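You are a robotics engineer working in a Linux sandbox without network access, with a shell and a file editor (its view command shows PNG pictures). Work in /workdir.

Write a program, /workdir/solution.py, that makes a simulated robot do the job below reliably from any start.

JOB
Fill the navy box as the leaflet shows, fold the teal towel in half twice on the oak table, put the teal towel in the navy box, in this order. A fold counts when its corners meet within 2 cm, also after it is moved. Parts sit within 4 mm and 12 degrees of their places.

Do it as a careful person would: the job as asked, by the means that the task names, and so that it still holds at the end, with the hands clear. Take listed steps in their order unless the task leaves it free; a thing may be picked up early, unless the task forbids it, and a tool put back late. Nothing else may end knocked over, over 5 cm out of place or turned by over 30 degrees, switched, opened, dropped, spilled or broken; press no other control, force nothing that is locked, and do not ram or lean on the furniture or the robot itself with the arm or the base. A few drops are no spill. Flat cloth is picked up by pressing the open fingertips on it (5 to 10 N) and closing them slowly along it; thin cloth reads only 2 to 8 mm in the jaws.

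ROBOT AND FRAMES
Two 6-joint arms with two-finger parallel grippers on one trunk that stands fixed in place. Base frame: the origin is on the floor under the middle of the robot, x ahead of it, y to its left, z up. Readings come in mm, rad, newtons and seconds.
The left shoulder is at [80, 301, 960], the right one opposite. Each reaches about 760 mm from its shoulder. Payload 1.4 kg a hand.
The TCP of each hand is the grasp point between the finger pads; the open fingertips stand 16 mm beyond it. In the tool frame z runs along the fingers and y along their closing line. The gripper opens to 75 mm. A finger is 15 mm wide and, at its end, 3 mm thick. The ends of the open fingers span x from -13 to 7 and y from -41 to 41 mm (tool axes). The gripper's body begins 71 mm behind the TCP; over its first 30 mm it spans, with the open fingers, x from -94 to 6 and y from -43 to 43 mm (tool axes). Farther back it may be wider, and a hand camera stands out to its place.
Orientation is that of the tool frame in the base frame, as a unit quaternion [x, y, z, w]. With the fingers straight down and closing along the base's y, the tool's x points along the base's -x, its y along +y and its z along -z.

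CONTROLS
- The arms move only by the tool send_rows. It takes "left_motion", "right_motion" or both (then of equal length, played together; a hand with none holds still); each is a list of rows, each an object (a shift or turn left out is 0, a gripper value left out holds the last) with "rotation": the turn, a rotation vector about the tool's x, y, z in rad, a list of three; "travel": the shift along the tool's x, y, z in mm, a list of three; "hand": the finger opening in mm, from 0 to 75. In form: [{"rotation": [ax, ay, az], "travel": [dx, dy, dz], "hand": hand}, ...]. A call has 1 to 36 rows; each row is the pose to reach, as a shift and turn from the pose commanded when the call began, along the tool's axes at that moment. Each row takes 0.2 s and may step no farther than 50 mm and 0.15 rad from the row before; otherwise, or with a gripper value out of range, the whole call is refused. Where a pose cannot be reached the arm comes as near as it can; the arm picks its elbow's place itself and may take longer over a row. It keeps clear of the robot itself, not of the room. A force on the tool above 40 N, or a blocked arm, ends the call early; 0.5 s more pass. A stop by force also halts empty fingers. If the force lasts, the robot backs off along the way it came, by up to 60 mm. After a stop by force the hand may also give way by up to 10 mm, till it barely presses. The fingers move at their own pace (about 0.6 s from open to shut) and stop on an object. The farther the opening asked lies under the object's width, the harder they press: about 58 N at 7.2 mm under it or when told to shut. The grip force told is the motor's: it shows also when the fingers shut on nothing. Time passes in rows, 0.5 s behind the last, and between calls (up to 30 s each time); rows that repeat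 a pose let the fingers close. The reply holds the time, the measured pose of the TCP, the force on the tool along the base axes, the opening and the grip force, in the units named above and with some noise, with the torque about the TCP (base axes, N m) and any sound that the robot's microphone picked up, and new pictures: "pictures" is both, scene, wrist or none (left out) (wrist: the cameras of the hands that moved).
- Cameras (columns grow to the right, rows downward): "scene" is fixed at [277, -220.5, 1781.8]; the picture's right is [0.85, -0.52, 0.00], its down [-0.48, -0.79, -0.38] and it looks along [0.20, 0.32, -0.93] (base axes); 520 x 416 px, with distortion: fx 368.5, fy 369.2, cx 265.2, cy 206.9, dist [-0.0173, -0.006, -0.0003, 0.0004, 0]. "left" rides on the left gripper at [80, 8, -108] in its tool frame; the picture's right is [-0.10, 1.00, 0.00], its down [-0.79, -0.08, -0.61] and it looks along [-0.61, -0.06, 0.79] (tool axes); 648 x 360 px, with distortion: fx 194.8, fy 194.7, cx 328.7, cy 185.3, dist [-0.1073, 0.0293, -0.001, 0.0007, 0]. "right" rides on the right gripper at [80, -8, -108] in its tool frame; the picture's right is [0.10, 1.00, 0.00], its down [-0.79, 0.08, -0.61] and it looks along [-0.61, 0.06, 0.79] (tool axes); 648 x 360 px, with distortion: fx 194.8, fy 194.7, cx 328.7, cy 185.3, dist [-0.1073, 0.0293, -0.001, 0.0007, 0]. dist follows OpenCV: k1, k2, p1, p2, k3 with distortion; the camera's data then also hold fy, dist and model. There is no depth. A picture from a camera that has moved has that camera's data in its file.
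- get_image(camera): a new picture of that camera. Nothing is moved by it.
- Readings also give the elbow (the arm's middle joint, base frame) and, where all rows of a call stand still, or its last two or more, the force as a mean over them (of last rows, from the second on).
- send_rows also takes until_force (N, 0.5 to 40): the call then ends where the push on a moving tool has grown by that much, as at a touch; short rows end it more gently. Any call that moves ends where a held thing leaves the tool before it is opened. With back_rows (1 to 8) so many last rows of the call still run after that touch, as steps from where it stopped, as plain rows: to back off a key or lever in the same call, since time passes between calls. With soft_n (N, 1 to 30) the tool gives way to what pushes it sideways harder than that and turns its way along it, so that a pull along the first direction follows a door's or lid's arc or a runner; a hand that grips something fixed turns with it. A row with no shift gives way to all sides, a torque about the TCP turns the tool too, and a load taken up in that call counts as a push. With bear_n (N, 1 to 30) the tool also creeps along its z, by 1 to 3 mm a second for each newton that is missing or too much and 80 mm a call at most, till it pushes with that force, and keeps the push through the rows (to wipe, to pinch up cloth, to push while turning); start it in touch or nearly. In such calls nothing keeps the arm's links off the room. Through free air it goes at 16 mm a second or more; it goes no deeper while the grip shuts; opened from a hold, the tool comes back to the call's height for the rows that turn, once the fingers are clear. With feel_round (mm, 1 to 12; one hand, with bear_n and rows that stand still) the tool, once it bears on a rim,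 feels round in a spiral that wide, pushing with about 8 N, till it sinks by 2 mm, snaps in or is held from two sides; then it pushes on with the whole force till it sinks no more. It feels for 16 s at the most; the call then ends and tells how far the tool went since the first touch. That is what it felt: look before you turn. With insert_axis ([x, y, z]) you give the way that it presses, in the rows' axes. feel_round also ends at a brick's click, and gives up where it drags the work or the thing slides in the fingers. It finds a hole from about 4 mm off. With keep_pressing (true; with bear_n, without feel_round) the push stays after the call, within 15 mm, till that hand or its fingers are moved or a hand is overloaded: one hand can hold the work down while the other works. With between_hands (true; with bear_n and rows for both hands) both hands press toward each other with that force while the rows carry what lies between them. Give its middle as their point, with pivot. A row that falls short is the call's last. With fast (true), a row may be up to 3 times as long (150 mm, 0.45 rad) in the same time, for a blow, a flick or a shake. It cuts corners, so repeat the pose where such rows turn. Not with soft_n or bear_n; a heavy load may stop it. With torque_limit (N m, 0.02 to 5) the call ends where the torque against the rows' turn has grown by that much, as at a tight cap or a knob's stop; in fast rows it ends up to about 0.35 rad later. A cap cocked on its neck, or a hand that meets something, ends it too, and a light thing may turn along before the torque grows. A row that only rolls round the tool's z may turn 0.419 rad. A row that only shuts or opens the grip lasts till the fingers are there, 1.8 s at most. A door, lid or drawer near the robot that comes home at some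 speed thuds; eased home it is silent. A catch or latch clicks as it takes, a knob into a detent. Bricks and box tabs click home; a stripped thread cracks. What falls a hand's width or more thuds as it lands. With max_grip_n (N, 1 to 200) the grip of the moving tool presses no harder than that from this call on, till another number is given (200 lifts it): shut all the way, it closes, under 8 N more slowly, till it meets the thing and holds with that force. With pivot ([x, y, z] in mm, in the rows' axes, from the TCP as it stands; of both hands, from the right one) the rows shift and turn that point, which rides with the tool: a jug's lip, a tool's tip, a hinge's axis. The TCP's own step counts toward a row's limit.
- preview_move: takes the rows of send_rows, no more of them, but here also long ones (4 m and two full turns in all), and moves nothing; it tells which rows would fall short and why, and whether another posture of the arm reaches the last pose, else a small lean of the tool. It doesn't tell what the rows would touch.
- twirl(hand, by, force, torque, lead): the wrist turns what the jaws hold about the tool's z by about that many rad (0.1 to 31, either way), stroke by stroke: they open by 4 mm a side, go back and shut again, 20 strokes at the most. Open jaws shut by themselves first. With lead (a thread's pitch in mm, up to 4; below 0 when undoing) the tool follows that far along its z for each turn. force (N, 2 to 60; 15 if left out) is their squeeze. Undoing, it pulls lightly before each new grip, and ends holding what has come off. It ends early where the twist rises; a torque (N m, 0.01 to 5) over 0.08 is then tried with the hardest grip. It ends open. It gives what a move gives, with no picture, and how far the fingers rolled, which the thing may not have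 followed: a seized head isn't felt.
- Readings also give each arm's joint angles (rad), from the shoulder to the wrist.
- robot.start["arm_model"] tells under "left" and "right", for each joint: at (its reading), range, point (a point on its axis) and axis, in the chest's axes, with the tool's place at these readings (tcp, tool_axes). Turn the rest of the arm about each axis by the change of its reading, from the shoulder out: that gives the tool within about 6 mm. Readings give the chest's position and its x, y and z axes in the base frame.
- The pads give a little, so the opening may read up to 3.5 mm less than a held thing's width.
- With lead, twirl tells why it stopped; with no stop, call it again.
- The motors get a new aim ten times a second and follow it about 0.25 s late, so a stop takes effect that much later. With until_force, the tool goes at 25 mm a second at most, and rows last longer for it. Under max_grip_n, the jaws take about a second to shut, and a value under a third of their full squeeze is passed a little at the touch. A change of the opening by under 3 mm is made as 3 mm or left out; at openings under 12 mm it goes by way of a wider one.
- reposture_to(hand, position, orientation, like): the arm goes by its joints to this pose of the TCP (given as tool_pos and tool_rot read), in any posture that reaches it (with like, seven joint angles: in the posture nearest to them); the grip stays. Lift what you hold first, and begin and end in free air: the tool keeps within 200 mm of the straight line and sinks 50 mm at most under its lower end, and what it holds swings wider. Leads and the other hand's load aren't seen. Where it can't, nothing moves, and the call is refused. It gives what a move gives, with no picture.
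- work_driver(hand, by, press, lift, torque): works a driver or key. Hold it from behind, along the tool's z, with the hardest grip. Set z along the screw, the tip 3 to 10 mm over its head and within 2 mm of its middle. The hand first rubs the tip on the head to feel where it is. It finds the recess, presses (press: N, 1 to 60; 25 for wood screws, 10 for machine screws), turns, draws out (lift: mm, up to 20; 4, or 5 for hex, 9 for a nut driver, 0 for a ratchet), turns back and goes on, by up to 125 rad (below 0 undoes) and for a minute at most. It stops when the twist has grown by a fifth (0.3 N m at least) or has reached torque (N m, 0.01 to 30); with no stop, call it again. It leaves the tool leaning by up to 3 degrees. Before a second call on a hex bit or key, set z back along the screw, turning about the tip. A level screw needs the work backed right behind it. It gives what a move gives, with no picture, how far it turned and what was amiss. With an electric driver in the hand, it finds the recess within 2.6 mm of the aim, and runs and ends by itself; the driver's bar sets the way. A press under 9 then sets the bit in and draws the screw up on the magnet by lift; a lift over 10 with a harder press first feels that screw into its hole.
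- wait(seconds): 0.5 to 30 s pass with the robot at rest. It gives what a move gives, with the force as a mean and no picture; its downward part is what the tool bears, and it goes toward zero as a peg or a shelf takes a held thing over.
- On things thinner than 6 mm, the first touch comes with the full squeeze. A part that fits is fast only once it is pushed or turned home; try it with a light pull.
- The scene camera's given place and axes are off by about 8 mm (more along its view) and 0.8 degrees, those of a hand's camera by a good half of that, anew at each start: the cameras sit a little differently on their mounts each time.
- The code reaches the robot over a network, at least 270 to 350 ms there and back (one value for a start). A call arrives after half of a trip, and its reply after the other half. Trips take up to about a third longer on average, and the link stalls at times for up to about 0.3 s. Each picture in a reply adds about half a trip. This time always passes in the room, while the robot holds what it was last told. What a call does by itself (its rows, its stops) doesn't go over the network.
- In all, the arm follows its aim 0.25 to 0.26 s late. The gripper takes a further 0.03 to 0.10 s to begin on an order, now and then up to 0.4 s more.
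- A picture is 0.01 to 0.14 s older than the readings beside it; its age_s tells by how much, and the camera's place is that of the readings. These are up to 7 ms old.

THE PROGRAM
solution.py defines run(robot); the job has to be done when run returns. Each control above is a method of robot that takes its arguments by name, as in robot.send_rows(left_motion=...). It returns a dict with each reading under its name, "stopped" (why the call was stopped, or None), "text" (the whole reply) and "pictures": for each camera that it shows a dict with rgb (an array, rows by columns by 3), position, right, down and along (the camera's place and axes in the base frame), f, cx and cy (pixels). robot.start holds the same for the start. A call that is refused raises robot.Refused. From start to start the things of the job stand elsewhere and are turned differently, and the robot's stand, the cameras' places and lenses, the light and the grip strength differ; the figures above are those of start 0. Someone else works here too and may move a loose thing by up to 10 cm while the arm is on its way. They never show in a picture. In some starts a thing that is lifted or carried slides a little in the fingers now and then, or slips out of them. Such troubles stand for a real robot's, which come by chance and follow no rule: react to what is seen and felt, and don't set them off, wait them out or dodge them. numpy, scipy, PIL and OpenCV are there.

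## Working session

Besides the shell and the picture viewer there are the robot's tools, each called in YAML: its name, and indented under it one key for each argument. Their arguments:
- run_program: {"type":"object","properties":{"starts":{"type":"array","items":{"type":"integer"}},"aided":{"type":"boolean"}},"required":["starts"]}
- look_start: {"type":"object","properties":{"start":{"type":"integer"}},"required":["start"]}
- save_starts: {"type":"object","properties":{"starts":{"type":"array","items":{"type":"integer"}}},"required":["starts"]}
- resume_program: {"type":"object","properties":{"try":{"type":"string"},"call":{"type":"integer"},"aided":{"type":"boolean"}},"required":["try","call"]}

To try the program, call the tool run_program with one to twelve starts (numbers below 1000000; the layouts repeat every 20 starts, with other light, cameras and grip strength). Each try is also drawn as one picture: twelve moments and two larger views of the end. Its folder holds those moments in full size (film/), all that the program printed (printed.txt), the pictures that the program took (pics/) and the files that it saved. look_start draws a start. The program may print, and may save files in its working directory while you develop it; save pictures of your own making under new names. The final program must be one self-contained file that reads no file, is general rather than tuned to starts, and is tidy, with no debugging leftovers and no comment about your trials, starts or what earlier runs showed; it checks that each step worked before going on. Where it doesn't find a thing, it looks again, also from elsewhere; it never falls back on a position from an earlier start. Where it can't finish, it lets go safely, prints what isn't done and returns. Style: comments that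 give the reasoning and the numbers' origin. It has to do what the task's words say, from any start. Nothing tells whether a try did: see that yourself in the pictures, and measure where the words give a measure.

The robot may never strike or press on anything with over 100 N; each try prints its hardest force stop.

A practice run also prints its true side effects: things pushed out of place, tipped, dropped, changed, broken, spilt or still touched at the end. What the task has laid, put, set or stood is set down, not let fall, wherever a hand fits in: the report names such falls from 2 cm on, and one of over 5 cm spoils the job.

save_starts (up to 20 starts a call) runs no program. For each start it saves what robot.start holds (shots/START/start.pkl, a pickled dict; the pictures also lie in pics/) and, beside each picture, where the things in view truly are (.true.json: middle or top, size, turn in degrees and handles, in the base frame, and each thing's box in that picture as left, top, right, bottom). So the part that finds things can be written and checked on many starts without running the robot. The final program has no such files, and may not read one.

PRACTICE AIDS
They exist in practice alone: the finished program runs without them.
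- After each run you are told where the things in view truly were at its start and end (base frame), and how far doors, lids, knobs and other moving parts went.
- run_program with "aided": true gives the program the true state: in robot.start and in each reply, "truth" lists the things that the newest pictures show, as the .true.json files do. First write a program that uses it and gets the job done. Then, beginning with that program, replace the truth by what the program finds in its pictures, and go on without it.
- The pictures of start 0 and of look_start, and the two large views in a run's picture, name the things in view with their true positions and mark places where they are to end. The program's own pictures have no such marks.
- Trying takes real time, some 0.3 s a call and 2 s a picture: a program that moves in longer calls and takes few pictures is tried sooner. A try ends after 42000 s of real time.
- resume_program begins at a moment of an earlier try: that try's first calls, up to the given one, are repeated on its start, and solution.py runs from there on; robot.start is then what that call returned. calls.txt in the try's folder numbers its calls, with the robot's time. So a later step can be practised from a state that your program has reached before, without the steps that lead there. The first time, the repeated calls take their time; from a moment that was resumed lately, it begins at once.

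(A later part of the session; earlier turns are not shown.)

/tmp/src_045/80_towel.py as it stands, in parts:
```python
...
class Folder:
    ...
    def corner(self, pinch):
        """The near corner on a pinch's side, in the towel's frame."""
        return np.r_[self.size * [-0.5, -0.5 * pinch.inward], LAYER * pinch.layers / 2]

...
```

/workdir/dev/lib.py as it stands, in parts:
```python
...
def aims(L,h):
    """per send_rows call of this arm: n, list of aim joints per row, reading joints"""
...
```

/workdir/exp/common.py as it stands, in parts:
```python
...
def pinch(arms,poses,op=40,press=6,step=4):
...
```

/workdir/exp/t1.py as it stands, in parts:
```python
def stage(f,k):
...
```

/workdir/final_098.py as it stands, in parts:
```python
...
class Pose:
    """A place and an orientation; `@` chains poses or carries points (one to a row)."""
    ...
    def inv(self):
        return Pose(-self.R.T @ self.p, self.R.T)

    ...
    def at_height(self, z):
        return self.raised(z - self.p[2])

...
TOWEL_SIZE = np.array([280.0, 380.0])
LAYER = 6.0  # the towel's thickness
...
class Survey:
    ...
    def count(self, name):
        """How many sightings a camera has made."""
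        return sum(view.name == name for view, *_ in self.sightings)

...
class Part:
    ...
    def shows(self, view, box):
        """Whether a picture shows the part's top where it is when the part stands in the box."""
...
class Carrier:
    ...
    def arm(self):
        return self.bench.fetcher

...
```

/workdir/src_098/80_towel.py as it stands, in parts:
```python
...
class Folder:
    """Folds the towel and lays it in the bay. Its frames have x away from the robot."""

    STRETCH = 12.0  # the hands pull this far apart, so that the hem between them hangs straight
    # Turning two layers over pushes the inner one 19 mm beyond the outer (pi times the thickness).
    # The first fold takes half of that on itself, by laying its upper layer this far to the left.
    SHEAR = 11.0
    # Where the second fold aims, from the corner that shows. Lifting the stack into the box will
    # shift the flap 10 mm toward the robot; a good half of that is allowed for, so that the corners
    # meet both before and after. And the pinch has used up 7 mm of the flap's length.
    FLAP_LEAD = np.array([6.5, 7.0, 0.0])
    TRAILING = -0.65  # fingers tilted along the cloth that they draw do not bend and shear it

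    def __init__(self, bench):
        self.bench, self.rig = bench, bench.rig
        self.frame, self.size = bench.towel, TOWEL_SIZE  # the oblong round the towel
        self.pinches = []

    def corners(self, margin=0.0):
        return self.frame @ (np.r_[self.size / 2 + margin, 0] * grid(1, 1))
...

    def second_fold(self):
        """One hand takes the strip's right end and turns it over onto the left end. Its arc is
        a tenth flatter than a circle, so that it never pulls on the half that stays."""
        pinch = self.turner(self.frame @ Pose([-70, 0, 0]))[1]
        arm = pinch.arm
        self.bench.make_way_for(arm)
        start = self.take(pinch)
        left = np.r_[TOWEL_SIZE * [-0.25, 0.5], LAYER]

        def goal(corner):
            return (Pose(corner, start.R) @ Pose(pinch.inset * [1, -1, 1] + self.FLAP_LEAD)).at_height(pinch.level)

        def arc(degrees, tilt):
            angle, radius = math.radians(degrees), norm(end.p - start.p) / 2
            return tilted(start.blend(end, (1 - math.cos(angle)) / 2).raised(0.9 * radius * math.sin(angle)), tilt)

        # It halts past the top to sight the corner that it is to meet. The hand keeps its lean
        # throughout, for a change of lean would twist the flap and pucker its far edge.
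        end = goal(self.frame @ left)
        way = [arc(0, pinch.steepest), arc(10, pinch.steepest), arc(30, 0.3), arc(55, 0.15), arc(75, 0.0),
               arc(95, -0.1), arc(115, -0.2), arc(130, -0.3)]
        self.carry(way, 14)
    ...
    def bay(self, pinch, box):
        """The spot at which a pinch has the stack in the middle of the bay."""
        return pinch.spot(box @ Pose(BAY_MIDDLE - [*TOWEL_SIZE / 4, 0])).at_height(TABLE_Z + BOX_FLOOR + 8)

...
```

```bash
cd /workdir && python3 - <<'E'
p='src/80_towel.py';s=open(p).read()
old=s[s.index("    # Where the second fold aims, from the corner that shows."):s.index("    TRAILING = -0.65")]
s=s.replace(old,"")
old="""    def second_fold(self):
"""
new='''    def flap_lead(self, pinch):
        """How far beyond the corner that it is to meet the second fold aims."""
        # Lifting the stack into the box will shift the flap 10 mm toward the robot, so it is to
        # land half as far ahead. Upright fingers lay it so by themselves; leaning ones fall short.
        ahead = 11.0 * pinch.lean
        # Some of its length has slid back through the fingers, and their opening tells how much:
        # 8 mm in a full hold, 2 mm in a thin one and 19 mm once a thickness has slipped out.
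        return np.array([ahead, np.interp(pinch.arm.opening, (3.8, 5.0, 5.5, 6.2), (19, 2, 2, 8)), 0])

    def second_fold(self):
'''
assert s.count(old)==1;s=s.replace(old,new)
old="""        left = np.r_[TOWEL_SIZE * [-0.25, 0.5], LAYER]

        def goal(corner):
            return (Pose(corner, start.R) @ Pose(pinch.inset * [1, -1, 1] + self.FLAP_LEAD)).at_height(pinch.level)
"""
new="""        left = np.r_[TOWEL_SIZE * [-0.25, 0.5], LAYER]
        # The fingertip skids along the edge as it closes, and so holds it farther from the corner.
        inset = pinch.inset * [1, -1, 1] + (start.inv() @ pinch.tip) * [1, 0, 0]

        def goal(corner):
            return (Pose(corner, start.R) @ Pose(inset + self.flap_lead(pinch))).at_height(pinch.level)
"""
assert s.count(old)==1;s=s.replace(old,new)
open(p,'w').write(s)
E
diff src_098/80_towel.py src/80_towel.py; grep -n FLAP_LEAD src/* exp/t0.py exp/t1.py exp/t2.py exp/trace.py exp/full.py
cat > exp/p.py <<'E'
_lead=Folder.flap_lead
LEAD=[]
def lead(self,pinch):
    r=_lead(self,pinch);LEAD[:]=[pinch.arm.opening,r[:2].round()];return r
Folder.flap_lead=lead
def body(f):
    for k in range(3):
        for _ in range(3):
            try: stage(f,k);break
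            except Lost: pass
        if k==1: say('LEAD',*LEAD)
E
cat > dev/tx.sh <<'E'
for d in /workdir/runs/$1_*; do printf "%s " ${d##*start}; grep -E "STAGE [12]|LEAD|LOST|Error|take . 2" $d/out.txt | sed 's/^\[[0-9 ]*\] //;s/2nd//;s/ 3rd//;s/ top//;s/ bay.*//;s/STAGE . \[[^]]*\]//;s/ z\[[^]]*\]//;s/ take \(.\) 2.*op/\1/;s/ F [0-9.-]*//' | tr '\n' '|'; echo; done
E
sh dev/t.sh
```

```text
16,19d15
<     # Where the second fold aims, from the corner that shows. Lifting the stack into the box will
<     # shift the flap 10 mm toward the robot; a good half of that is allowed for, so that the corners
<     # meet both before and after. And the pinch has used up 7 mm of the flap's length.
<     FLAP_LEAD = np.array([6.5, 7.0, 0.0])
176a173,181
>     def flap_lead(self, pinch):
>         """How far beyond the corner that it is to meet the second fold aims."""
>         # Lifting the stack into the box will shift the flap 10 mm toward the robot, so it is to
>         # land half as far ahead. Upright fingers lay it so by themselves; leaning ones fall short.
>         ahead = 11.0 * pinch.lean
>         # Some of its length has slid back through the fingers, and their opening tells how much:
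>         # 8 mm in a full hold, 2 mm in a thin one and 19 mm once a thickness has slipped out.
>         return np.array([ahead, np.interp(pinch.arm.opening, (3.8, 5.0, 5.5, 6.2), (19, 2, 2, 8)), 0])
> 
184a190,191
>         # The fingertip skids along the edge as it closes, and so holds it farther from the corner.
>         inset = pinch.inset * [1, -1, 1] + (start.inv() @ pinch.tip) * [1, 0, 0]
187c194
<             return (Pose(corner, start.R) @ Pose(pinch.inset * [1, -1, 1] + self.FLAP_LEAD)).at_height(pinch.level)
---
>             return (Pose(corner, start.R) @ Pose(inset + self.flap_lead(pinch))).at_height(pinch.level)
2574 lines
```

run_program:
  starts: [340,341,342,345,346,347,348,350,353,357,360,337]
  aided: true

```text
start 340: the program ran to its end; ended at 313 s after 159 calls; force stops 0; side effects: none; picture: runs/103_start340/film.png
truly, at the start (base frame, mm): white gift ball middle [735.0, 385.0, 761.0], turned 12.0 degrees; yellow gift ball middle [394.0, 487.0, 761.0], turned -163.0 degrees; pink gift ball middle [489.0, 522.0, 761.0], turned -95.0 degrees; orange golf tee middle [384.0, 335.0, 781.0], turned -91.0 degrees; orange golf tee middle [419.0, 336.0, 781.0], turned -91.0 degrees; orange golf tee middle [455.0, 335.0, 781.0], turned -91.0 degrees; orange golf tee middle [491.0, 335.0, 781.0], turned -91.0 degrees; silver pitch repairer middle [539.0, 333.0, 782.0], turned -91.0 degrees; red ball marker middle [589.0, 333.0, 766.0], turned -91.0 degrees; teal towel middle [502.0, 53.0, 743.0], its own corners [[360.0, 252.0, 743.0], [357.0, -129.0, 743.0], [635.0, -141.0, 743.0], [638.0, 240.0, 745.0]], 100% lying open; oak table top [690.0, 50.0, 740.0], turned -90.0 degrees; navy box top [611.0, -285.0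, 746.0], turned -90.0 degrees; wooden stock block middle [491.0, 372.0, 751.0], turned -91.0 degrees; navy box middle [550.0, -285.0, 757.0], turned -90.0 degrees
truly, at the end (base frame, mm): white gift ball middle [735.0, 385.0, 761.0], turned 12.0 degrees; yellow gift ball middle [584.0, 496.0, 773.0], turned -155.0 degrees; pink gift ball middle [424.0, 504.0, 773.0], turned -77.0 degrees; orange golf tee middle [390.0, 437.0, 781.0], turned -94.0 degrees; orange golf tee middle [426.0, 436.0, 781.0], turned -93.0 degrees; orange golf tee middle [461.0, 434.0, 781.0], turned -93.0 degrees; orange golf tee middle [497.0, 432.0, 781.0], turned -92.0 degrees; silver pitch repairer middle [544.0, 428.0, 782.0], turned -93.0 degrees; red ball marker middle [594.0, 424.0, 766.0], turned -93.0 degrees; teal towel middle [617.0, -296.0, 759.0], its own corners [[540.0, -214.0, 754.0], [537.0, -219.0, 765.0], [538.0, -219.0, 772.0], [545.0, -218.0, 749.0]], 27% lying open; oak table top [690.0, 50.0, 740.0], turned -90.0 degrees; navy box top [611.0, -285.0, 746.0], turned -90.0 degrees; navy box middle [550.0, -285.0, 757.0], turned -90.0 degrees; wooden stock block middle [497.0, 468.0, 751.0], turned -93.0 degrees

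start 341: the program ran to its end; ended at 280 s after 143 calls; force stops 0; side effects: none; picture: runs/103_start341/film.png
truly, at the start (base frame, mm): white gift ball middle [305.0, 432.0, 761.0], turned 110.0 degrees; yellow gift ball middle [629.0, 479.0, 761.0], turned 8.0 degrees; pink gift ball middle [480.0, 465.0, 773.0], turned -180.0 degrees; orange golf tee middle [369.0, 395.0, 781.0], turned -90.0 degrees; orange golf tee middle [404.0, 396.0, 781.0], turned -90.0 degrees; orange golf tee middle [440.0, 396.0, 781.0], turned -90.0 degrees; orange golf tee middle [476.0, 396.0, 781.0], turned -90.0 degrees; silver pitch repairer middle [524.0, 395.0, 782.0], turned -90.0 degrees; red ball marker middle [574.0, 395.0, 766.0], turned -90.0 degrees; teal towel middle [525.0, 139.0, 743.0], its own corners [[379.0, 335.0, 743.0], [383.0, -45.0, 743.0], [662.0, -53.0, 743.0], [658.0, 328.0, 745.0]], 100% lying open; oak table top [640.0, 100.0, 740.0], turned -90.0 degrees; navy box top [561.0, -235.0, 746.0], turned -90.0 degrees; navy box middle [500.0, -235.0, 757.0], turned -90.0 degrees; wooden stock block middle [475.0, 432.0, 751.0], turned -90.0 degrees
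truly, at the end (base frame, mm): white gift ball middle [305.0, 432.0, 761.0], turned 110.0 degrees; yellow gift ball middle [638.0, 482.0, 761.0], turned -49.0 degrees; pink gift ball middle [413.0, 527.0, 773.0], turned 151.0 degrees; orange golf tee middle [381.0, 459.0, 781.0], turned -91.0 degrees; orange golf tee middle [416.0, 458.0, 781.0], turned -91.0 degrees; orange golf tee middle [452.0, 458.0, 781.0], turned -89.0 degrees; orange golf tee middle [489.0, 457.0, 781.0], turned -92.0 degrees; silver pitch repairer middle [536.0, 455.0, 782.0], turned -91.0 degrees; red ball marker middle [587.0, 456.0, 766.0], turned -90.0 degrees; teal towel middle [563.0, -243.0, 760.0], its own corners [[492.0, -154.0, 755.0], [501.0, -152.0, 772.0], [501.0, -163.0, 774.0], [492.0, -158.0, 749.0]], 27% lying open; oak table top [640.0, 100.0, 740.0], turned -90.0 degrees; navy box top [561.0, -235.0, 746.0], turned -90.0 degrees; navy box middle [500.0, -235.0, 757.0], turned -90.0 degrees; wooden stock block middle [487.0, 493.0, 751.0], turned -91.0 degrees

start 342: the program ran to its end; ended at 310 s after 155 calls; force stops 0; side effects: none; picture: runs/103_start342/film.png
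truly, at the start (base frame, mm): white gift ball middle [267.0, 434.0, 761.0], turned -61.0 degrees; yellow gift ball middle [591.0, 507.0, 761.0], turned -176.0 degrees; pink gift ball middle [339.0, 548.0, 761.0], turned 150.0 degrees; orange golf tee middle [350.0, 321.0, 781.0], turned -92.0 degrees; orange golf tee middle [386.0, 322.0, 781.0], turned -92.0 degrees; orange golf tee middle [422.0, 320.0, 781.0], turned -92.0 degrees; orange golf tee middle [458.0, 319.0, 781.0], turned -92.0 degrees; silver pitch repairer middle [506.0, 317.0, 782.0], turned -92.0 degrees; red ball marker middle [556.0, 315.0, 766.0], turned -92.0 degrees; teal towel middle [381.0, 89.0, 743.0], its own corners [[245.0, 292.0, 743.0], [230.0, -88.0, 743.0], [508.0, -109.0, 743.0], [523.0, 271.0, 745.0]], 100% lying open; oak table top [540.0, 50.0, 740.0], turned -90.0 degrees; navy box top [461.0, -285.0, 746.0], turned -90.0 degrees; navy box middle [400.0, -285.0, 757.0], turned -90.0 degrees; wooden stock block middle [458.0, 356.0, 751.0], turned -92.0 degrees
truly, at the end (base frame, mm): white gift ball middle [267.0, 434.0, 761.0], turned -61.0 degrees; yellow gift ball middle [547.0, 494.0, 773.0], turned -120.0 degrees; pink gift ball middle [387.0, 501.0, 773.0], turned 152.0 degrees; orange golf tee middle [353.0, 434.0, 781.0], turned -92.0 degrees; orange golf tee middle [389.0, 433.0, 781.0], turned -90.0 degrees; orange golf tee middle [425.0, 431.0, 781.0], turned -90.0 degrees; orange golf tee middle [461.0, 429.0, 781.0], turned -90.0 degrees; silver pitch repairer middle [508.0, 426.0, 782.0], turned -92.0 degrees; red ball marker middle [560.0, 425.0, 766.0], turned -92.0 degrees; teal towel middle [461.0, -296.0, 759.0], its own corners [[391.0, -205.0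, 752.0], [384.0, -215.0, 766.0], [383.0, -216.0, 772.0], [390.0, -219.0, 749.0]], 27% lying open; oak table top [540.0, 50.0, 740.0], turned -90.0 degrees; navy box top [461.0, -285.0, 746.0], turned -90.0 degrees; navy box middle [400.0, -285.0, 757.0], turned -90.0 degrees; wooden stock block middle [461.0, 465.0, 751.0], turned -92.0 degrees

start 345: the program ran to its end; ended at 184 s after 107 calls; force stops 0; side effects: none; picture: runs/103_start345/film.png
truly, at the start (base frame, mm): white gift ball middle [637.0, 289.0, 761.0], turned -104.0 degrees; yellow gift ball middle [678.0, 412.0, 761.0], turned -31.0 degrees; pink gift ball middle [405.0, 460.0, 761.0], turned -106.0 degrees; orange golf tee middle [369.0, 295.0, 781.0], turned -90.0 degrees; orange golf tee middle [404.0, 296.0, 781.0], turned -90.0 degrees; orange golf tee middle [440.0, 296.0, 781.0], turned -90.0 degrees; orange golf tee middle [476.0, 296.0, 781.0], turned -90.0 degrees; silver pitch repairer middle [524.0, 295.0, 782.0], turned -90.0 degrees; red ball marker middle [574.0, 295.0, 766.0], turned -90.0 degrees; teal towel middle [528.0, 9.0, 743.0], its own corners [[384.0, 207.0, 743.0], [385.0, -174.0, 743.0], [663.0, -184.0, 743.0], [662.0, 197.0, 745.0]], 100% lying open; oak table top [640.0, 0.0, 740.0], turned -90.0 degrees; navy box top [561.0, -335.0, 746.0], turned -90.0 degrees; wooden stock block middle [475.0, 332.0, 751.0], turned -90.0 degrees; navy box middle [500.0, -335.0, 757.0], turned -90.0 degrees
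truly, at the end (base frame, mm): white gift ball middle [637.0, 289.0, 761.0], turned -104.0 degrees; yellow gift ball middle [678.0, 412.0, 761.0], turned -31.0 degrees; pink gift ball middle [419.0, 351.0, 783.0], turned 144.0 degrees; orange golf tee middle [373.0, 328.0, 781.0], turned -105.0 degrees; orange golf tee middle [406.0, 328.0, 781.0], turned -72.0 degrees; orange golf tee middle [441.0, 332.0, 781.0], turned -112.0 degrees; orange golf tee middle [485.0, 384.0, 764.0], turned 56.0 degrees; silver pitch repairer middle [524.0, 330.0, 782.0], turned -90.0 degrees; red ball marker middle [579.0, 331.0, 766.0], turned -91.0 degrees; teal towel middle [528.0, 9.0, 743.0], its own corners [[384.0, 207.0, 743.0], [385.0, -174.0, 743.0], [663.0, -184.0, 743.0], [662.0, 197.0, 745.0]], 100% lying open; oak table top [640.0, 0.0, 740.0], turned -90.0 degrees; navy box top [561.0, -335.0, 746.0], turned -90.0 degrees; wooden stock block middle [478.0, 368.0, 751.0], turned -90.0 degrees; navy box middle [500.0, -335.0, 757.0], turned -90.0 degrees
de(Folder(bench).bed());checkpoint('look',bench)
                                                        ~~~~~~~~~~~~~~~~~~~~~~~~^^^^^^^^^^^^^^^^^^^^^
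  File "solution.py", line 1926, in put_aside
    self.move_to(place, 15)
    ~~~~~~~~~~~~^^^^^^^^^^^
  File "solution.py", line 1905, in move_to
    raise Trouble("the block could not be carried")
<run_path>.Trouble: the block could not be carried

start 346: the program ran to its end; ended at 314 s after 156 calls; force stops 0; side effects: none; picture: runs/103_start346/film.png
truly, at the start (base frame, mm): white gift ball middle [732.0, 383.0, 761.0], turned -121.0 degrees; yellow gift ball middle [488.0, 523.0, 761.0], turned -53.0 degrees; pink gift ball middle [414.0, 453.0, 761.0], turned 97.0 degrees; orange golf tee middle [369.0, 295.0, 781.0], turned -90.0 degrees; orange golf tee middle [404.0, 296.0, 781.0], turned -90.0 degrees; orange golf tee middle [440.0, 296.0, 781.0], turned -90.0 degrees; orange golf tee middle [476.0, 296.0, 781.0], turned -90.0 degrees; silver pitch repairer middle [524.0, 295.0, 782.0], turned -90.0 degrees; red ball marker middle [574.0, 295.0, 766.0], turned -90.0 degrees; teal towel middle [514.0, 6.0, 743.0], its own corners [[382.0, 212.0, 743.0], [360.0, -168.0, 743.0], [637.0, -194.0, 743.0], [659.0, 185.0, 745.0]], 100% lying open; oak table top [640.0, 0.0, 740.0], turned -90.0 degrees; navy box top [561.0, -335.0, 746.0], turned -90.0 degrees; wooden stock block middle [475.0, 332.0, 751.0], turned -90.0 degrees; navy box middle [500.0, -335.0, 757.0], turned -90.0 degrees
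truly, at the end (base frame, mm): white gift ball middle [732.0, 383.0, 761.0], turned -121.0 degrees; yellow gift ball middle [562.0, 491.0, 773.0], turned 16.0 degrees; pink gift ball middle [402.0, 493.0, 773.0], turned 114.0 degrees; orange golf tee middle [370.0, 426.0, 781.0], turned -90.0 degrees; orange golf tee middle [406.0, 425.0, 781.0], turned -91.0 degrees; orange golf tee middle [442.0, 425.0, 781.0], turned -90.0 degrees; orange golf tee middle [478.0, 424.0, 781.0], turned -90.0 degrees; silver pitch repairer middle [525.0, 422.0, 782.0], turned -91.0 degrees; red ball marker middle [575.0, 420.0, 766.0], turned -91.0 degrees; teal towel middle [559.0, -342.0, 759.0], its own corners [[482.0, -259.0, 755.0], [481.0, -263.0, 767.0], [474.0, -271.0, 768.0], [486.0, -263.0, 749.0]], 28% lying open; oak table top [640.0, 0.0, 740.0], turned -90.0 degrees; navy box top [561.0, -335.0, 746.0], turned -90.0 degrees; navy box middle [500.0, -335.0, 757.0], turned -90.0 degrees; wooden stock block middle [476.0, 460.0, 751.0], turned -91.0 degrees

start 347: the program ran to its end; ended at 294 s after 143 calls; force stops 0; side effects: none; picture: runs/103_start347/film.png
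truly, at the start (base frame, mm): white gift ball middle [679.0, 73.0, 761.0], turned -90.0 degrees; yellow gift ball middle [656.0, -32.0, 761.0], turned 56.0 degrees; pink gift ball middle [440.0, 84.0, 761.0], turned -15.0 degrees; orange golf tee middle [280.0, -72.0, 781.0], turned -88.0 degrees; orange golf tee middle [315.0, -70.0, 781.0], turned -88.0 degrees; orange golf tee middle [351.0, -68.0, 781.0], turned -88.0 degrees; orange golf tee middle [387.0, -67.0, 781.0], turned -88.0 degrees; silver pitch repairer middle [435.0, -66.0, 782.0], turned -88.0 degrees; red ball marker middle [485.0, -63.0, 766.0], turned -88.0 degrees; teal towel middle [434.0, -338.0, 743.0], its own corners [[302.0, -132.0, 743.0], [281.0, -513.0, 743.0], [559.0, -538.0, 743.0], [579.0, -158.0, 745.0]], 100% lying open; oak table top [590.0, -350.0, 740.0], turned -90.0 degrees; navy box top [511.0, -685.0, 746.0], turned -90.0 degrees; wooden stock block middle [384.0, -30.0, 751.0], turned -88.0 degrees; navy box middle [450.0, -685.0, 757.0], turned -90.0 degrees
truly, at the end (base frame, mm): white gift ball middle [679.0, 73.0, 761.0], turned -90.0 degrees; yellow gift ball middle [656.0, -32.0, 761.0], turned 56.0 degrees; pink gift ball middle [308.0, 46.0, 773.0], turned -50.0 degrees; orange golf tee middle [278.0, -28.0, 781.0], turned -85.0 degrees; orange golf tee middle [314.0, -22.0, 781.0], turned -88.0 degrees; orange golf tee middle [350.0, -21.0, 781.0], turned -89.0 degrees; orange golf tee middle [386.0, -20.0, 781.0], turned -89.0 degrees; silver pitch repairer middle [434.0, -19.0, 782.0], turned -88.0 degrees; red ball marker middle [487.0, -17.0, 766.0], turned -87.0 degrees; teal towel middle [519.0, -697.0, 759.0], its own corners [[453.0, -604.0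, 756.0], [451.0, -609.0, 766.0], [455.0, -611.0, 772.0], [455.0, -609.0, 749.0]], 27% lying open; oak table top [590.0, -350.0, 740.0], turned -90.0 degrees; navy box top [511.0, -685.0, 746.0], turned -90.0 degrees; navy box middle [450.0, -685.0, 757.0], turned -90.0 degrees; leaflet middle [784.0, -429.0, 873.0], turned -98.0 degrees

start 348: the program ran to its end; ended at 263 s after 129 calls; force stops 0; side effects: none; picture: runs/103_start348/film.png
truly, at the start (base frame, mm): white gift ball middle [649.0, 503.0, 761.0], turned -113.0 degrees; yellow gift ball middle [612.0, 366.0, 761.0], turned -71.0 degrees; pink gift ball middle [415.0, 590.0, 761.0], turned 15.0 degrees; orange golf tee middle [315.0, 341.0, 781.0], turned -90.0 degrees; orange golf tee middle [350.0, 342.0, 781.0], turned -90.0 degrees; orange golf tee middle [386.0, 342.0, 781.0], turned -90.0 degrees; orange golf tee middle [422.0, 342.0, 781.0], turned -90.0 degrees; silver pitch repairer middle [470.0, 341.0, 782.0], turned -90.0 degrees; red ball marker middle [520.0, 341.0, 766.0], turned -90.0 degrees; teal towel middle [506.0, 89.0, 743.0], its own corners [[352.0, 279.0, 743.0], [372.0, -101.0, 743.0], [651.0, -96.0, 743.0], [630.0, 284.0, 745.0]], 100% lying open; oak table top [590.0, 50.0, 740.0], turned -90.0 degrees; navy box top [511.0, -285.0, 746.0], turned -90.0 degrees; wooden stock block middle [421.0, 379.0, 751.0], turned -90.0 degrees; navy box middle [450.0, -285.0, 757.0], turned -90.0 degrees
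truly, at the end (base frame, mm): white gift ball middle [649.0, 503.0, 761.0], turned -113.0 degrees; yellow gift ball middle [612.0, 366.0, 761.0], turned -71.0 degrees; pink gift ball middle [415.0, 590.0, 761.0], turned 15.0 degrees; orange golf tee middle [312.0, 424.0, 781.0], turned -90.0 degrees; orange golf tee middle [349.0, 427.0, 781.0], turned -92.0 degrees; orange golf tee middle [386.0, 426.0, 781.0], turned -90.0 degrees; orange golf tee middle [422.0, 426.0, 781.0], turned -90.0 degrees; silver pitch repairer middle [468.0, 424.0, 782.0], turned -91.0 degrees; red ball marker middle [519.0, 424.0, 766.0], turned -91.0 degrees; teal towel middle [507.0, -294.0, 759.0], its own corners [[428.0, -211.0, 755.0], [429.0, -215.0, 766.0], [424.0, -222.0, 771.0], [429.0, -219.0, 749.0]], 27% lying open; oak table top [590.0, 50.0, 740.0], turned -90.0 degrees; navy box top [511.0, -285.0, 746.0], turned -90.0 degrees; navy box middle [450.0, -285.0, 757.0], turned -90.0 degrees; wooden stock block middle [421.0, 462.0, 751.0], turned -91.0 degrees

start 350: the program ran to its end; ended at 278 s after 140 calls; force stops 0; side effects: none; picture: runs/103_start350/film.png
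truly, at the start (base frame, mm): white gift ball middle [520.0, 449.0, 761.0], turned -154.0 degrees; yellow gift ball middle [711.0, 340.0, 761.0], turned -168.0 degrees; pink gift ball middle [628.0, 257.0, 761.0], turned -13.0 degrees; orange golf tee middle [351.0, 289.0, 781.0], turned -92.0 degrees; orange golf tee middle [387.0, 290.0, 781.0], turned -92.0 degrees; orange golf tee middle [423.0, 288.0, 781.0], turned -92.0 degrees; orange golf tee middle [459.0, 287.0, 781.0], turned -92.0 degrees; silver pitch repairer middle [506.0, 285.0, 782.0], turned -92.0 degrees; red ball marker middle [557.0, 283.0, 766.0], turned -92.0 degrees; teal towel middle [558.0, 37.0, 743.0], its own corners [[421.0, 239.0, 743.0], [409.0, -141.0, 743.0], [686.0, -160.0, 743.0], [699.0, 220.0, 745.0]], 100% lying open; oak table top [640.0, 0.0, 740.0], turned -90.0 degrees; navy box top [561.0, -335.0, 746.0], turned -90.0 degrees; wooden stock block middle [458.0, 324.0, 751.0], turned -92.0 degrees; navy box middle [500.0, -335.0, 757.0], turned -90.0 degrees
truly, at the end (base frame, mm): white gift ball middle [384.0, 498.0, 773.0], turned -132.0 degrees; yellow gift ball middle [711.0, 340.0, 761.0], turned -168.0 degrees; pink gift ball middle [628.0, 257.0, 761.0], turned -13.0 degrees; orange golf tee middle [351.0, 431.0, 781.0], turned -91.0 degrees; orange golf tee middle [387.0, 430.0, 781.0], turned -92.0 degrees; orange golf tee middle [423.0, 427.0, 781.0], turned -92.0 degrees; orange golf tee middle [457.0, 426.0, 781.0], turned -92.0 degrees; silver pitch repairer middle [504.0, 425.0, 782.0], turned -92.0 degrees; red ball marker middle [556.0, 422.0, 766.0], turned -92.0 degrees; teal towel middle [563.0, -345.0, 759.0], its own corners [[495.0, -264.0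, 753.0], [488.0, -258.0, 763.0], [486.0, -255.0, 770.0], [497.0, -275.0, 749.0]], 28% lying open; oak table top [640.0, 0.0, 740.0], turned -90.0 degrees; navy box top [561.0, -335.0, 746.0], turned -90.0 degrees; navy box middle [500.0, -335.0, 757.0], turned -90.0 degrees; wooden stock block middle [458.0, 464.0, 751.0], turned -92.0 degrees

start 353: the program ran to its end; ended at 292 s after 140 calls; force stops 0; side effects: none; picture: runs/103_start353/film.png
truly, at the start (base frame, mm): white gift ball middle [630.0, 428.0, 761.0], turned -135.0 degrees; yellow gift ball middle [341.0, 489.0, 761.0], turned 105.0 degrees; pink gift ball middle [379.0, 405.0, 773.0], turned -93.0 degrees; orange golf tee middle [344.0, 337.0, 781.0], turned -93.0 degrees; orange golf tee middle [379.0, 336.0, 781.0], turned -93.0 degrees; orange golf tee middle [415.0, 334.0, 781.0], turned -93.0 degrees; orange golf tee middle [451.0, 332.0, 781.0], turned -93.0 degrees; silver pitch repairer middle [499.0, 329.0, 782.0], turned -93.0 degrees; red ball marker middle [549.0, 326.0, 766.0], turned -93.0 degrees; teal towel middle [563.0, 71.0, 743.0], its own corners [[404.0, 256.0, 743.0], [435.0, -123.0, 743.0], [713.0, -110.0, 743.0], [682.0, 269.0, 745.0]], 100% lying open; oak table top [640.0, 50.0, 740.0], turned -90.0 degrees; navy box top [561.0, -285.0, 746.0], turned -90.0 degrees; navy box middle [500.0, -285.0, 757.0], turned -90.0 degrees; wooden stock block middle [452.0, 369.0, 751.0], turned -93.0 degrees
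truly, at the end (base frame, mm): white gift ball middle [630.0, 428.0, 761.0], turned -135.0 degrees; yellow gift ball middle [542.0, 515.0, 773.0], turned 94.0 degrees; pink gift ball middle [383.0, 529.0, 773.0], turned -95.0 degrees; orange golf tee middle [346.0, 460.0, 781.0], turned -95.0 degrees; orange golf tee middle [382.0, 458.0, 781.0], turned -95.0 degrees; orange golf tee middle [418.0, 457.0, 781.0], turned -95.0 degrees; orange golf tee middle [454.0, 452.0, 781.0], turned -95.0 degrees; silver pitch repairer middle [502.0, 448.0, 782.0], turned -95.0 degrees; red ball marker middle [550.0, 444.0, 766.0], turned -95.0 degrees; teal towel middle [557.0, -296.0, 759.0], its own corners [[476.0, -219.0, 754.0], [474.0, -222.0, 768.0], [468.0, -231.0, 769.0], [478.0, -224.0, 749.0]], 28% lying open; oak table top [640.0, 50.0, 740.0], turned -90.0 degrees; navy box top [561.0, -285.0, 746.0], turned -90.0 degrees; navy box middle [500.0, -285.0, 757.0], turned -90.0 degrees; wooden stock block middle [455.0, 490.0, 751.0], turned -95.0 degrees

start 357: the program ran to its end; ended at 310 s after 153 calls; force stops 0; side effects: none; picture: runs/103_start357/film.png
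truly, at the start (base frame, mm): white gift ball middle [366.0, 292.0, 761.0], turned -100.0 degrees; yellow gift ball middle [589.0, 487.0, 761.0], turned 61.0 degrees; pink gift ball middle [456.0, 527.0, 761.0], turned -142.0 degrees; orange golf tee middle [443.0, 314.0, 781.0], turned -85.0 degrees; orange golf tee middle [478.0, 318.0, 781.0], turned -85.0 degrees; orange golf tee middle [514.0, 321.0, 781.0], turned -85.0 degrees; orange golf tee middle [550.0, 324.0, 781.0], turned -85.0 degrees; silver pitch repairer middle [597.0, 327.0, 782.0], turned -85.0 degrees; red ball marker middle [647.0, 331.0, 766.0], turned -85.0 degrees; teal towel middle [576.0, 66.0, 743.0], its own corners [[437.0, 267.0, 743.0], [428.0, -114.0, 743.0], [706.0, -130.0, 743.0], [715.0, 251.0, 745.0]], 100% lying open; oak table top [690.0, 50.0, 740.0], turned -90.0 degrees; navy box top [611.0, -285.0, 746.0], turned -90.0 degrees; navy box middle [550.0, -285.0, 757.0], turned -90.0 degrees; wooden stock block middle [545.0, 360.0, 751.0], turned -85.0 degrees
truly, at the end (base frame, mm): white gift ball middle [366.0, 292.0, 761.0], turned -100.0 degrees; yellow gift ball middle [627.0, 486.0, 773.0], turned 4.0 degrees; pink gift ball middle [467.0, 472.0, 773.0], turned -110.0 degrees; orange golf tee middle [443.0, 402.0, 781.0], turned -81.0 degrees; orange golf tee middle [478.0, 404.0, 781.0], turned -83.0 degrees; orange golf tee middle [513.0, 407.0, 781.0], turned -83.0 degrees; orange golf tee middle [550.0, 410.0, 781.0], turned -86.0 degrees; silver pitch repairer middle [596.0, 412.0, 782.0], turned -85.0 degrees; red ball marker middle [648.0, 416.0, 766.0], turned -86.0 degrees; teal towel middle [606.0, -292.0, 759.0], its own corners [[519.0, -213.0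, 755.0], [533.0, -210.0, 769.0], [531.0, -220.0, 770.0], [523.0, -218.0, 749.0]], 27% lying open; oak table top [690.0, 50.0, 740.0], turned -90.0 degrees; navy box top [611.0, -285.0, 746.0], turned -90.0 degrees; navy box middle [550.0, -285.0, 757.0], turned -90.0 degrees; wooden stock block middle [545.0, 446.0, 751.0], turned -85.0 degrees

start 360: the program ran to its end; ended at 317 s after 156 calls; force stops 0; side effects: none; picture: runs/103_start360/film.png
truly, at the start (base frame, mm): white gift ball middle [735.0, 385.0, 761.0], turned 12.0 degrees; yellow gift ball middle [394.0, 487.0, 761.0], turned -163.0 degrees; pink gift ball middle [489.0, 522.0, 761.0], turned -95.0 degrees; orange golf tee middle [384.0, 335.0, 781.0], turned -91.0 degrees; orange golf tee middle [419.0, 336.0, 781.0], turned -91.0 degrees; orange golf tee middle [455.0, 335.0, 781.0], turned -91.0 degrees; orange golf tee middle [491.0, 335.0, 781.0], turned -91.0 degrees; silver pitch repairer middle [539.0, 333.0, 782.0], turned -91.0 degrees; red ball marker middle [589.0, 333.0, 766.0], turned -91.0 degrees; teal towel middle [502.0, 53.0, 743.0], its own corners [[360.0, 252.0, 743.0], [357.0, -129.0, 743.0], [635.0, -141.0, 743.0], [638.0, 240.0, 745.0]], 100% lying open; oak table top [690.0, 50.0, 740.0], turned -90.0 degrees; navy box top [611.0, -285.0, 746.0], turned -90.0 degrees; wooden stock block middle [491.0, 372.0, 751.0], turned -91.0 degrees; navy box middle [550.0, -285.0, 757.0], turned -90.0 degrees
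truly, at the end (base frame, mm): white gift ball middle [735.0, 385.0, 761.0], turned 12.0 degrees; yellow gift ball middle [575.0, 494.0, 773.0], turned -146.0 degrees; pink gift ball middle [415.0, 496.0, 773.0], turned -76.0 degrees; orange golf tee middle [383.0, 428.0, 781.0], turned -91.0 degrees; orange golf tee middle [419.0, 428.0, 781.0], turned -90.0 degrees; orange golf tee middle [455.0, 427.0, 781.0], turned -90.0 degrees; orange golf tee middle [491.0, 427.0, 781.0], turned -90.0 degrees; silver pitch repairer middle [536.0, 425.0, 782.0], turned -91.0 degrees; red ball marker middle [588.0, 425.0, 766.0], turned -91.0 degrees; teal towel middle [607.0, -293.0, 759.0], its own corners [[532.0, -208.0, 756.0], [528.0, -213.0, 767.0], [528.0, -218.0, 771.0], [535.0, -219.0, 749.0]], 27% lying open; oak table top [690.0, 50.0, 740.0], turned -90.0 degrees; navy box top [611.0, -285.0, 746.0], turned -90.0 degrees; navy box middle [550.0, -285.0, 757.0], turned -90.0 degrees; wooden stock block middle [490.0, 463.0, 751.0], turned -91.0 degrees

start 337: the program ran to its end; ended at 314 s after 158 calls; force stops 0; side effects: none; picture: runs/103_start337/film.png
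truly, at the start (base frame, mm): white gift ball middle [366.0, 292.0, 761.0], turned -100.0 degrees; yellow gift ball middle [589.0, 487.0, 761.0], turned 61.0 degrees; pink gift ball middle [456.0, 527.0, 761.0], turned -142.0 degrees; orange golf tee middle [443.0, 314.0, 781.0], turned -85.0 degrees; orange golf tee middle [478.0, 318.0, 781.0], turned -85.0 degrees; orange golf tee middle [514.0, 321.0, 781.0], turned -85.0 degrees; orange golf tee middle [550.0, 324.0, 781.0], turned -85.0 degrees; silver pitch repairer middle [597.0, 327.0, 782.0], turned -85.0 degrees; red ball marker middle [647.0, 331.0, 766.0], turned -85.0 degrees; teal towel middle [576.0, 66.0, 743.0], its own corners [[437.0, 267.0, 743.0], [428.0, -114.0, 743.0], [706.0, -130.0, 743.0], [715.0, 251.0, 745.0]], 100% lying open; oak table top [690.0, 50.0, 740.0], turned -90.0 degrees; navy box top [611.0, -285.0, 746.0], turned -90.0 degrees; navy box middle [550.0, -285.0, 757.0], turned -90.0 degrees; wooden stock block middle [545.0, 360.0, 751.0], turned -85.0 degrees
truly, at the end (base frame, mm): white gift ball middle [366.0, 292.0, 761.0], turned -100.0 degrees; yellow gift ball middle [630.0, 482.0, 773.0], turned 4.0 degrees; pink gift ball middle [471.0, 465.0, 773.0], turned -110.0 degrees; orange golf tee middle [448.0, 391.0, 781.0], turned -83.0 degrees; orange golf tee middle [480.0, 395.0, 781.0], turned -87.0 degrees; orange golf tee middle [519.0, 401.0, 781.0], turned -84.0 degrees; orange golf tee middle [555.0, 405.0, 781.0], turned -86.0 degrees; silver pitch repairer middle [603.0, 409.0, 782.0], turned -84.0 degrees; red ball marker middle [651.0, 414.0, 766.0], turned -85.0 degrees; teal towel middle [618.0, -295.0, 759.0], its own corners [[549.0, -204.0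, 755.0], [547.0, -209.0, 768.0], [547.0, -213.0, 772.0], [550.0, -209.0, 749.0]], 27% lying open; oak table top [690.0, 50.0, 740.0], turned -90.0 degrees; navy box top [611.0, -285.0, 746.0], turned -90.0 degrees; navy box middle [550.0, -285.0, 757.0], turned -90.0 degrees; wooden stock block middle [549.0, 441.0, 751.0], turned -84.0 degrees
```

```bash
cd /workdir && cp final_098.py solution.py && sh dev/tx.sh 103
```

```text
337 l 7.3 0.55/0.0| [0,11][1,5][3,0] ** 11|LEAD 6.3 [6. 8.]| [-1,5][-3,0][-3,-4] ** 9|
340 l 7.0 0.40/0.0| [-1,10][-1,5][-1,0] ** 10|LEAD 6.6 [4. 8.]| [-5,4][-8,-1][-7,-1] ** 8|
341 l 8.1 0.25/0.0| [3,10][17,10][14,-5] ** 20|LEAD 6.2 [3. 8.]| [0,4][9,6][9,-5] ** 13|
342 l 7.5 0.20/0.0| [4,12][0,3][-1,2] ** 13|LEAD 6.6 [2. 8.]| [1,14][-6,4][-7,3] ** 14|
345 
346 l 6.7 0.30/0.0| [0,11][3,8][0,4] ** 11|LEAD 6.3 [3. 8.]| [-4,4][-5,0][-12,-8] ** 14|
347 r 7.5 0.20/0.0| [0,11][2,4][6,0] ** 13|LEAD 6.6 [2. 8.]| [-2,5][-4,0][0,-2] ** 7|
348 l 6.2 0.20/0.0| [3,11][6,6][5,1] ** 11|LEAD 5.6 [2. 3.]| [-1,8][0,4][-5,-3] ** 12|
350 l 6.7 0.35/0.0| [2,10][0,13][-1,10] ** 13|LEAD 6.0 [4. 6.]| [-2,11][-9,17][-11,20] ** 23|
353 l 7.3 0.20/0.0| [5,11][6,8][4,4] ** 12|LEAD 6.5 [2. 8.]| [-2,5][-4,2][-10,-7] ** 14|
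357 l 6.6 0.55/0.0| [2,8][17,6][17,-1] ** 18|LEAD 6.3 [6. 8.]| [-4,5][10,8][8,-2] ** 14|
360 l 6.4 0.50/0.0| [2,8][2,4][3,0] ** 8|LEAD 5.3 [6. 2.]| [-3,11][-7,6][-7,1] ** 11|
```

```bash
cd /workdir && ls runs/103_start345 && cat runs/103_start345/out.txt | head -80 && diff -r src src_098
```

```text
calls.txt
film
film.png
log.pkl
out.txt
pics
printed.txt
solution.py
[73 130]   ! stopped in row 1 (left hand): the held thing left the tool; the commanded pose is now the measured one []
[107 184] Traceback (most recent call last):
  File "solution.py", line 2571, in run
    try: _real_run(_REC)
         ~~~~~~~~~^^^^^^
  File "solution.py", line 2505, in run
    bench=Bench(robot);bench.look_round();setoff(bench);Carrier(bench).put_aside(Folder(bench).bed());checkpoint('look',bench)
                                                        ~~~~~~~~~~~~~~~~~~~~~~~~^^^^^^^^^^^^^^^^^^^^^
  File "solution.py", line 1926, in put_aside
    self.move_to(place, 15)
    ~~~~~~~~~~~~^^^^^^^^^^^
  File "solution.py", line 1905, in move_to
    raise Trouble("the block could not be carried")
<run_path>.Trouble: the block could not be carried

[107 184] real 183
diff -r src/80_towel.py src_098/80_towel.py
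15a16,19
>     # Where the second fold aims, from the corner that shows. Lifting the stack into the box will
>     # shift the flap 10 mm toward the robot; a good half of that is allowed for, so that the corners
>     # meet both before and after. And the pinch has used up 7 mm of the flap's length.
>     FLAP_LEAD = np.array([6.5, 7.0, 0.0])
173,181d176
<     def flap_lead(self, pinch):
<         """How far beyond the corner that it is to meet the second fold aims."""
<         # Lifting the stack into the box will shift the flap 10 mm toward the robot, so it is to
<         # land half as far ahead. Upright fingers lay it so by themselves; leaning ones fall short.
<         ahead = 11.0 * pinch.lean
<         # Some of its length has slid back through the fingers, and their opening tells how much:
<         # 8 mm in a full hold, 2 mm in a thin one and 19 mm once a thickness has slipped out.
<         return np.array([ahead, np.interp(pinch.arm.opening, (3.8, 5.0, 5.5, 6.2), (19, 2, 2, 8)), 0])
< 
190,191d184
<         # The fingertip skids along the edge as it closes, and so holds it farther from the corner.
<         inset = pinch.inset * [1, -1, 1] + (start.inv() @ pinch.tip) * [1, 0, 0]
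194c187
<             return (Pose(corner, start.R) @ Pose(inset + self.flap_lead(pinch))).at_height(pinch.level)
---
>             return (Pose(corner, start.R) @ Pose(pinch.inset * [1, -1, 1] + self.FLAP_LEAD)).at_height(pinch.level)
```

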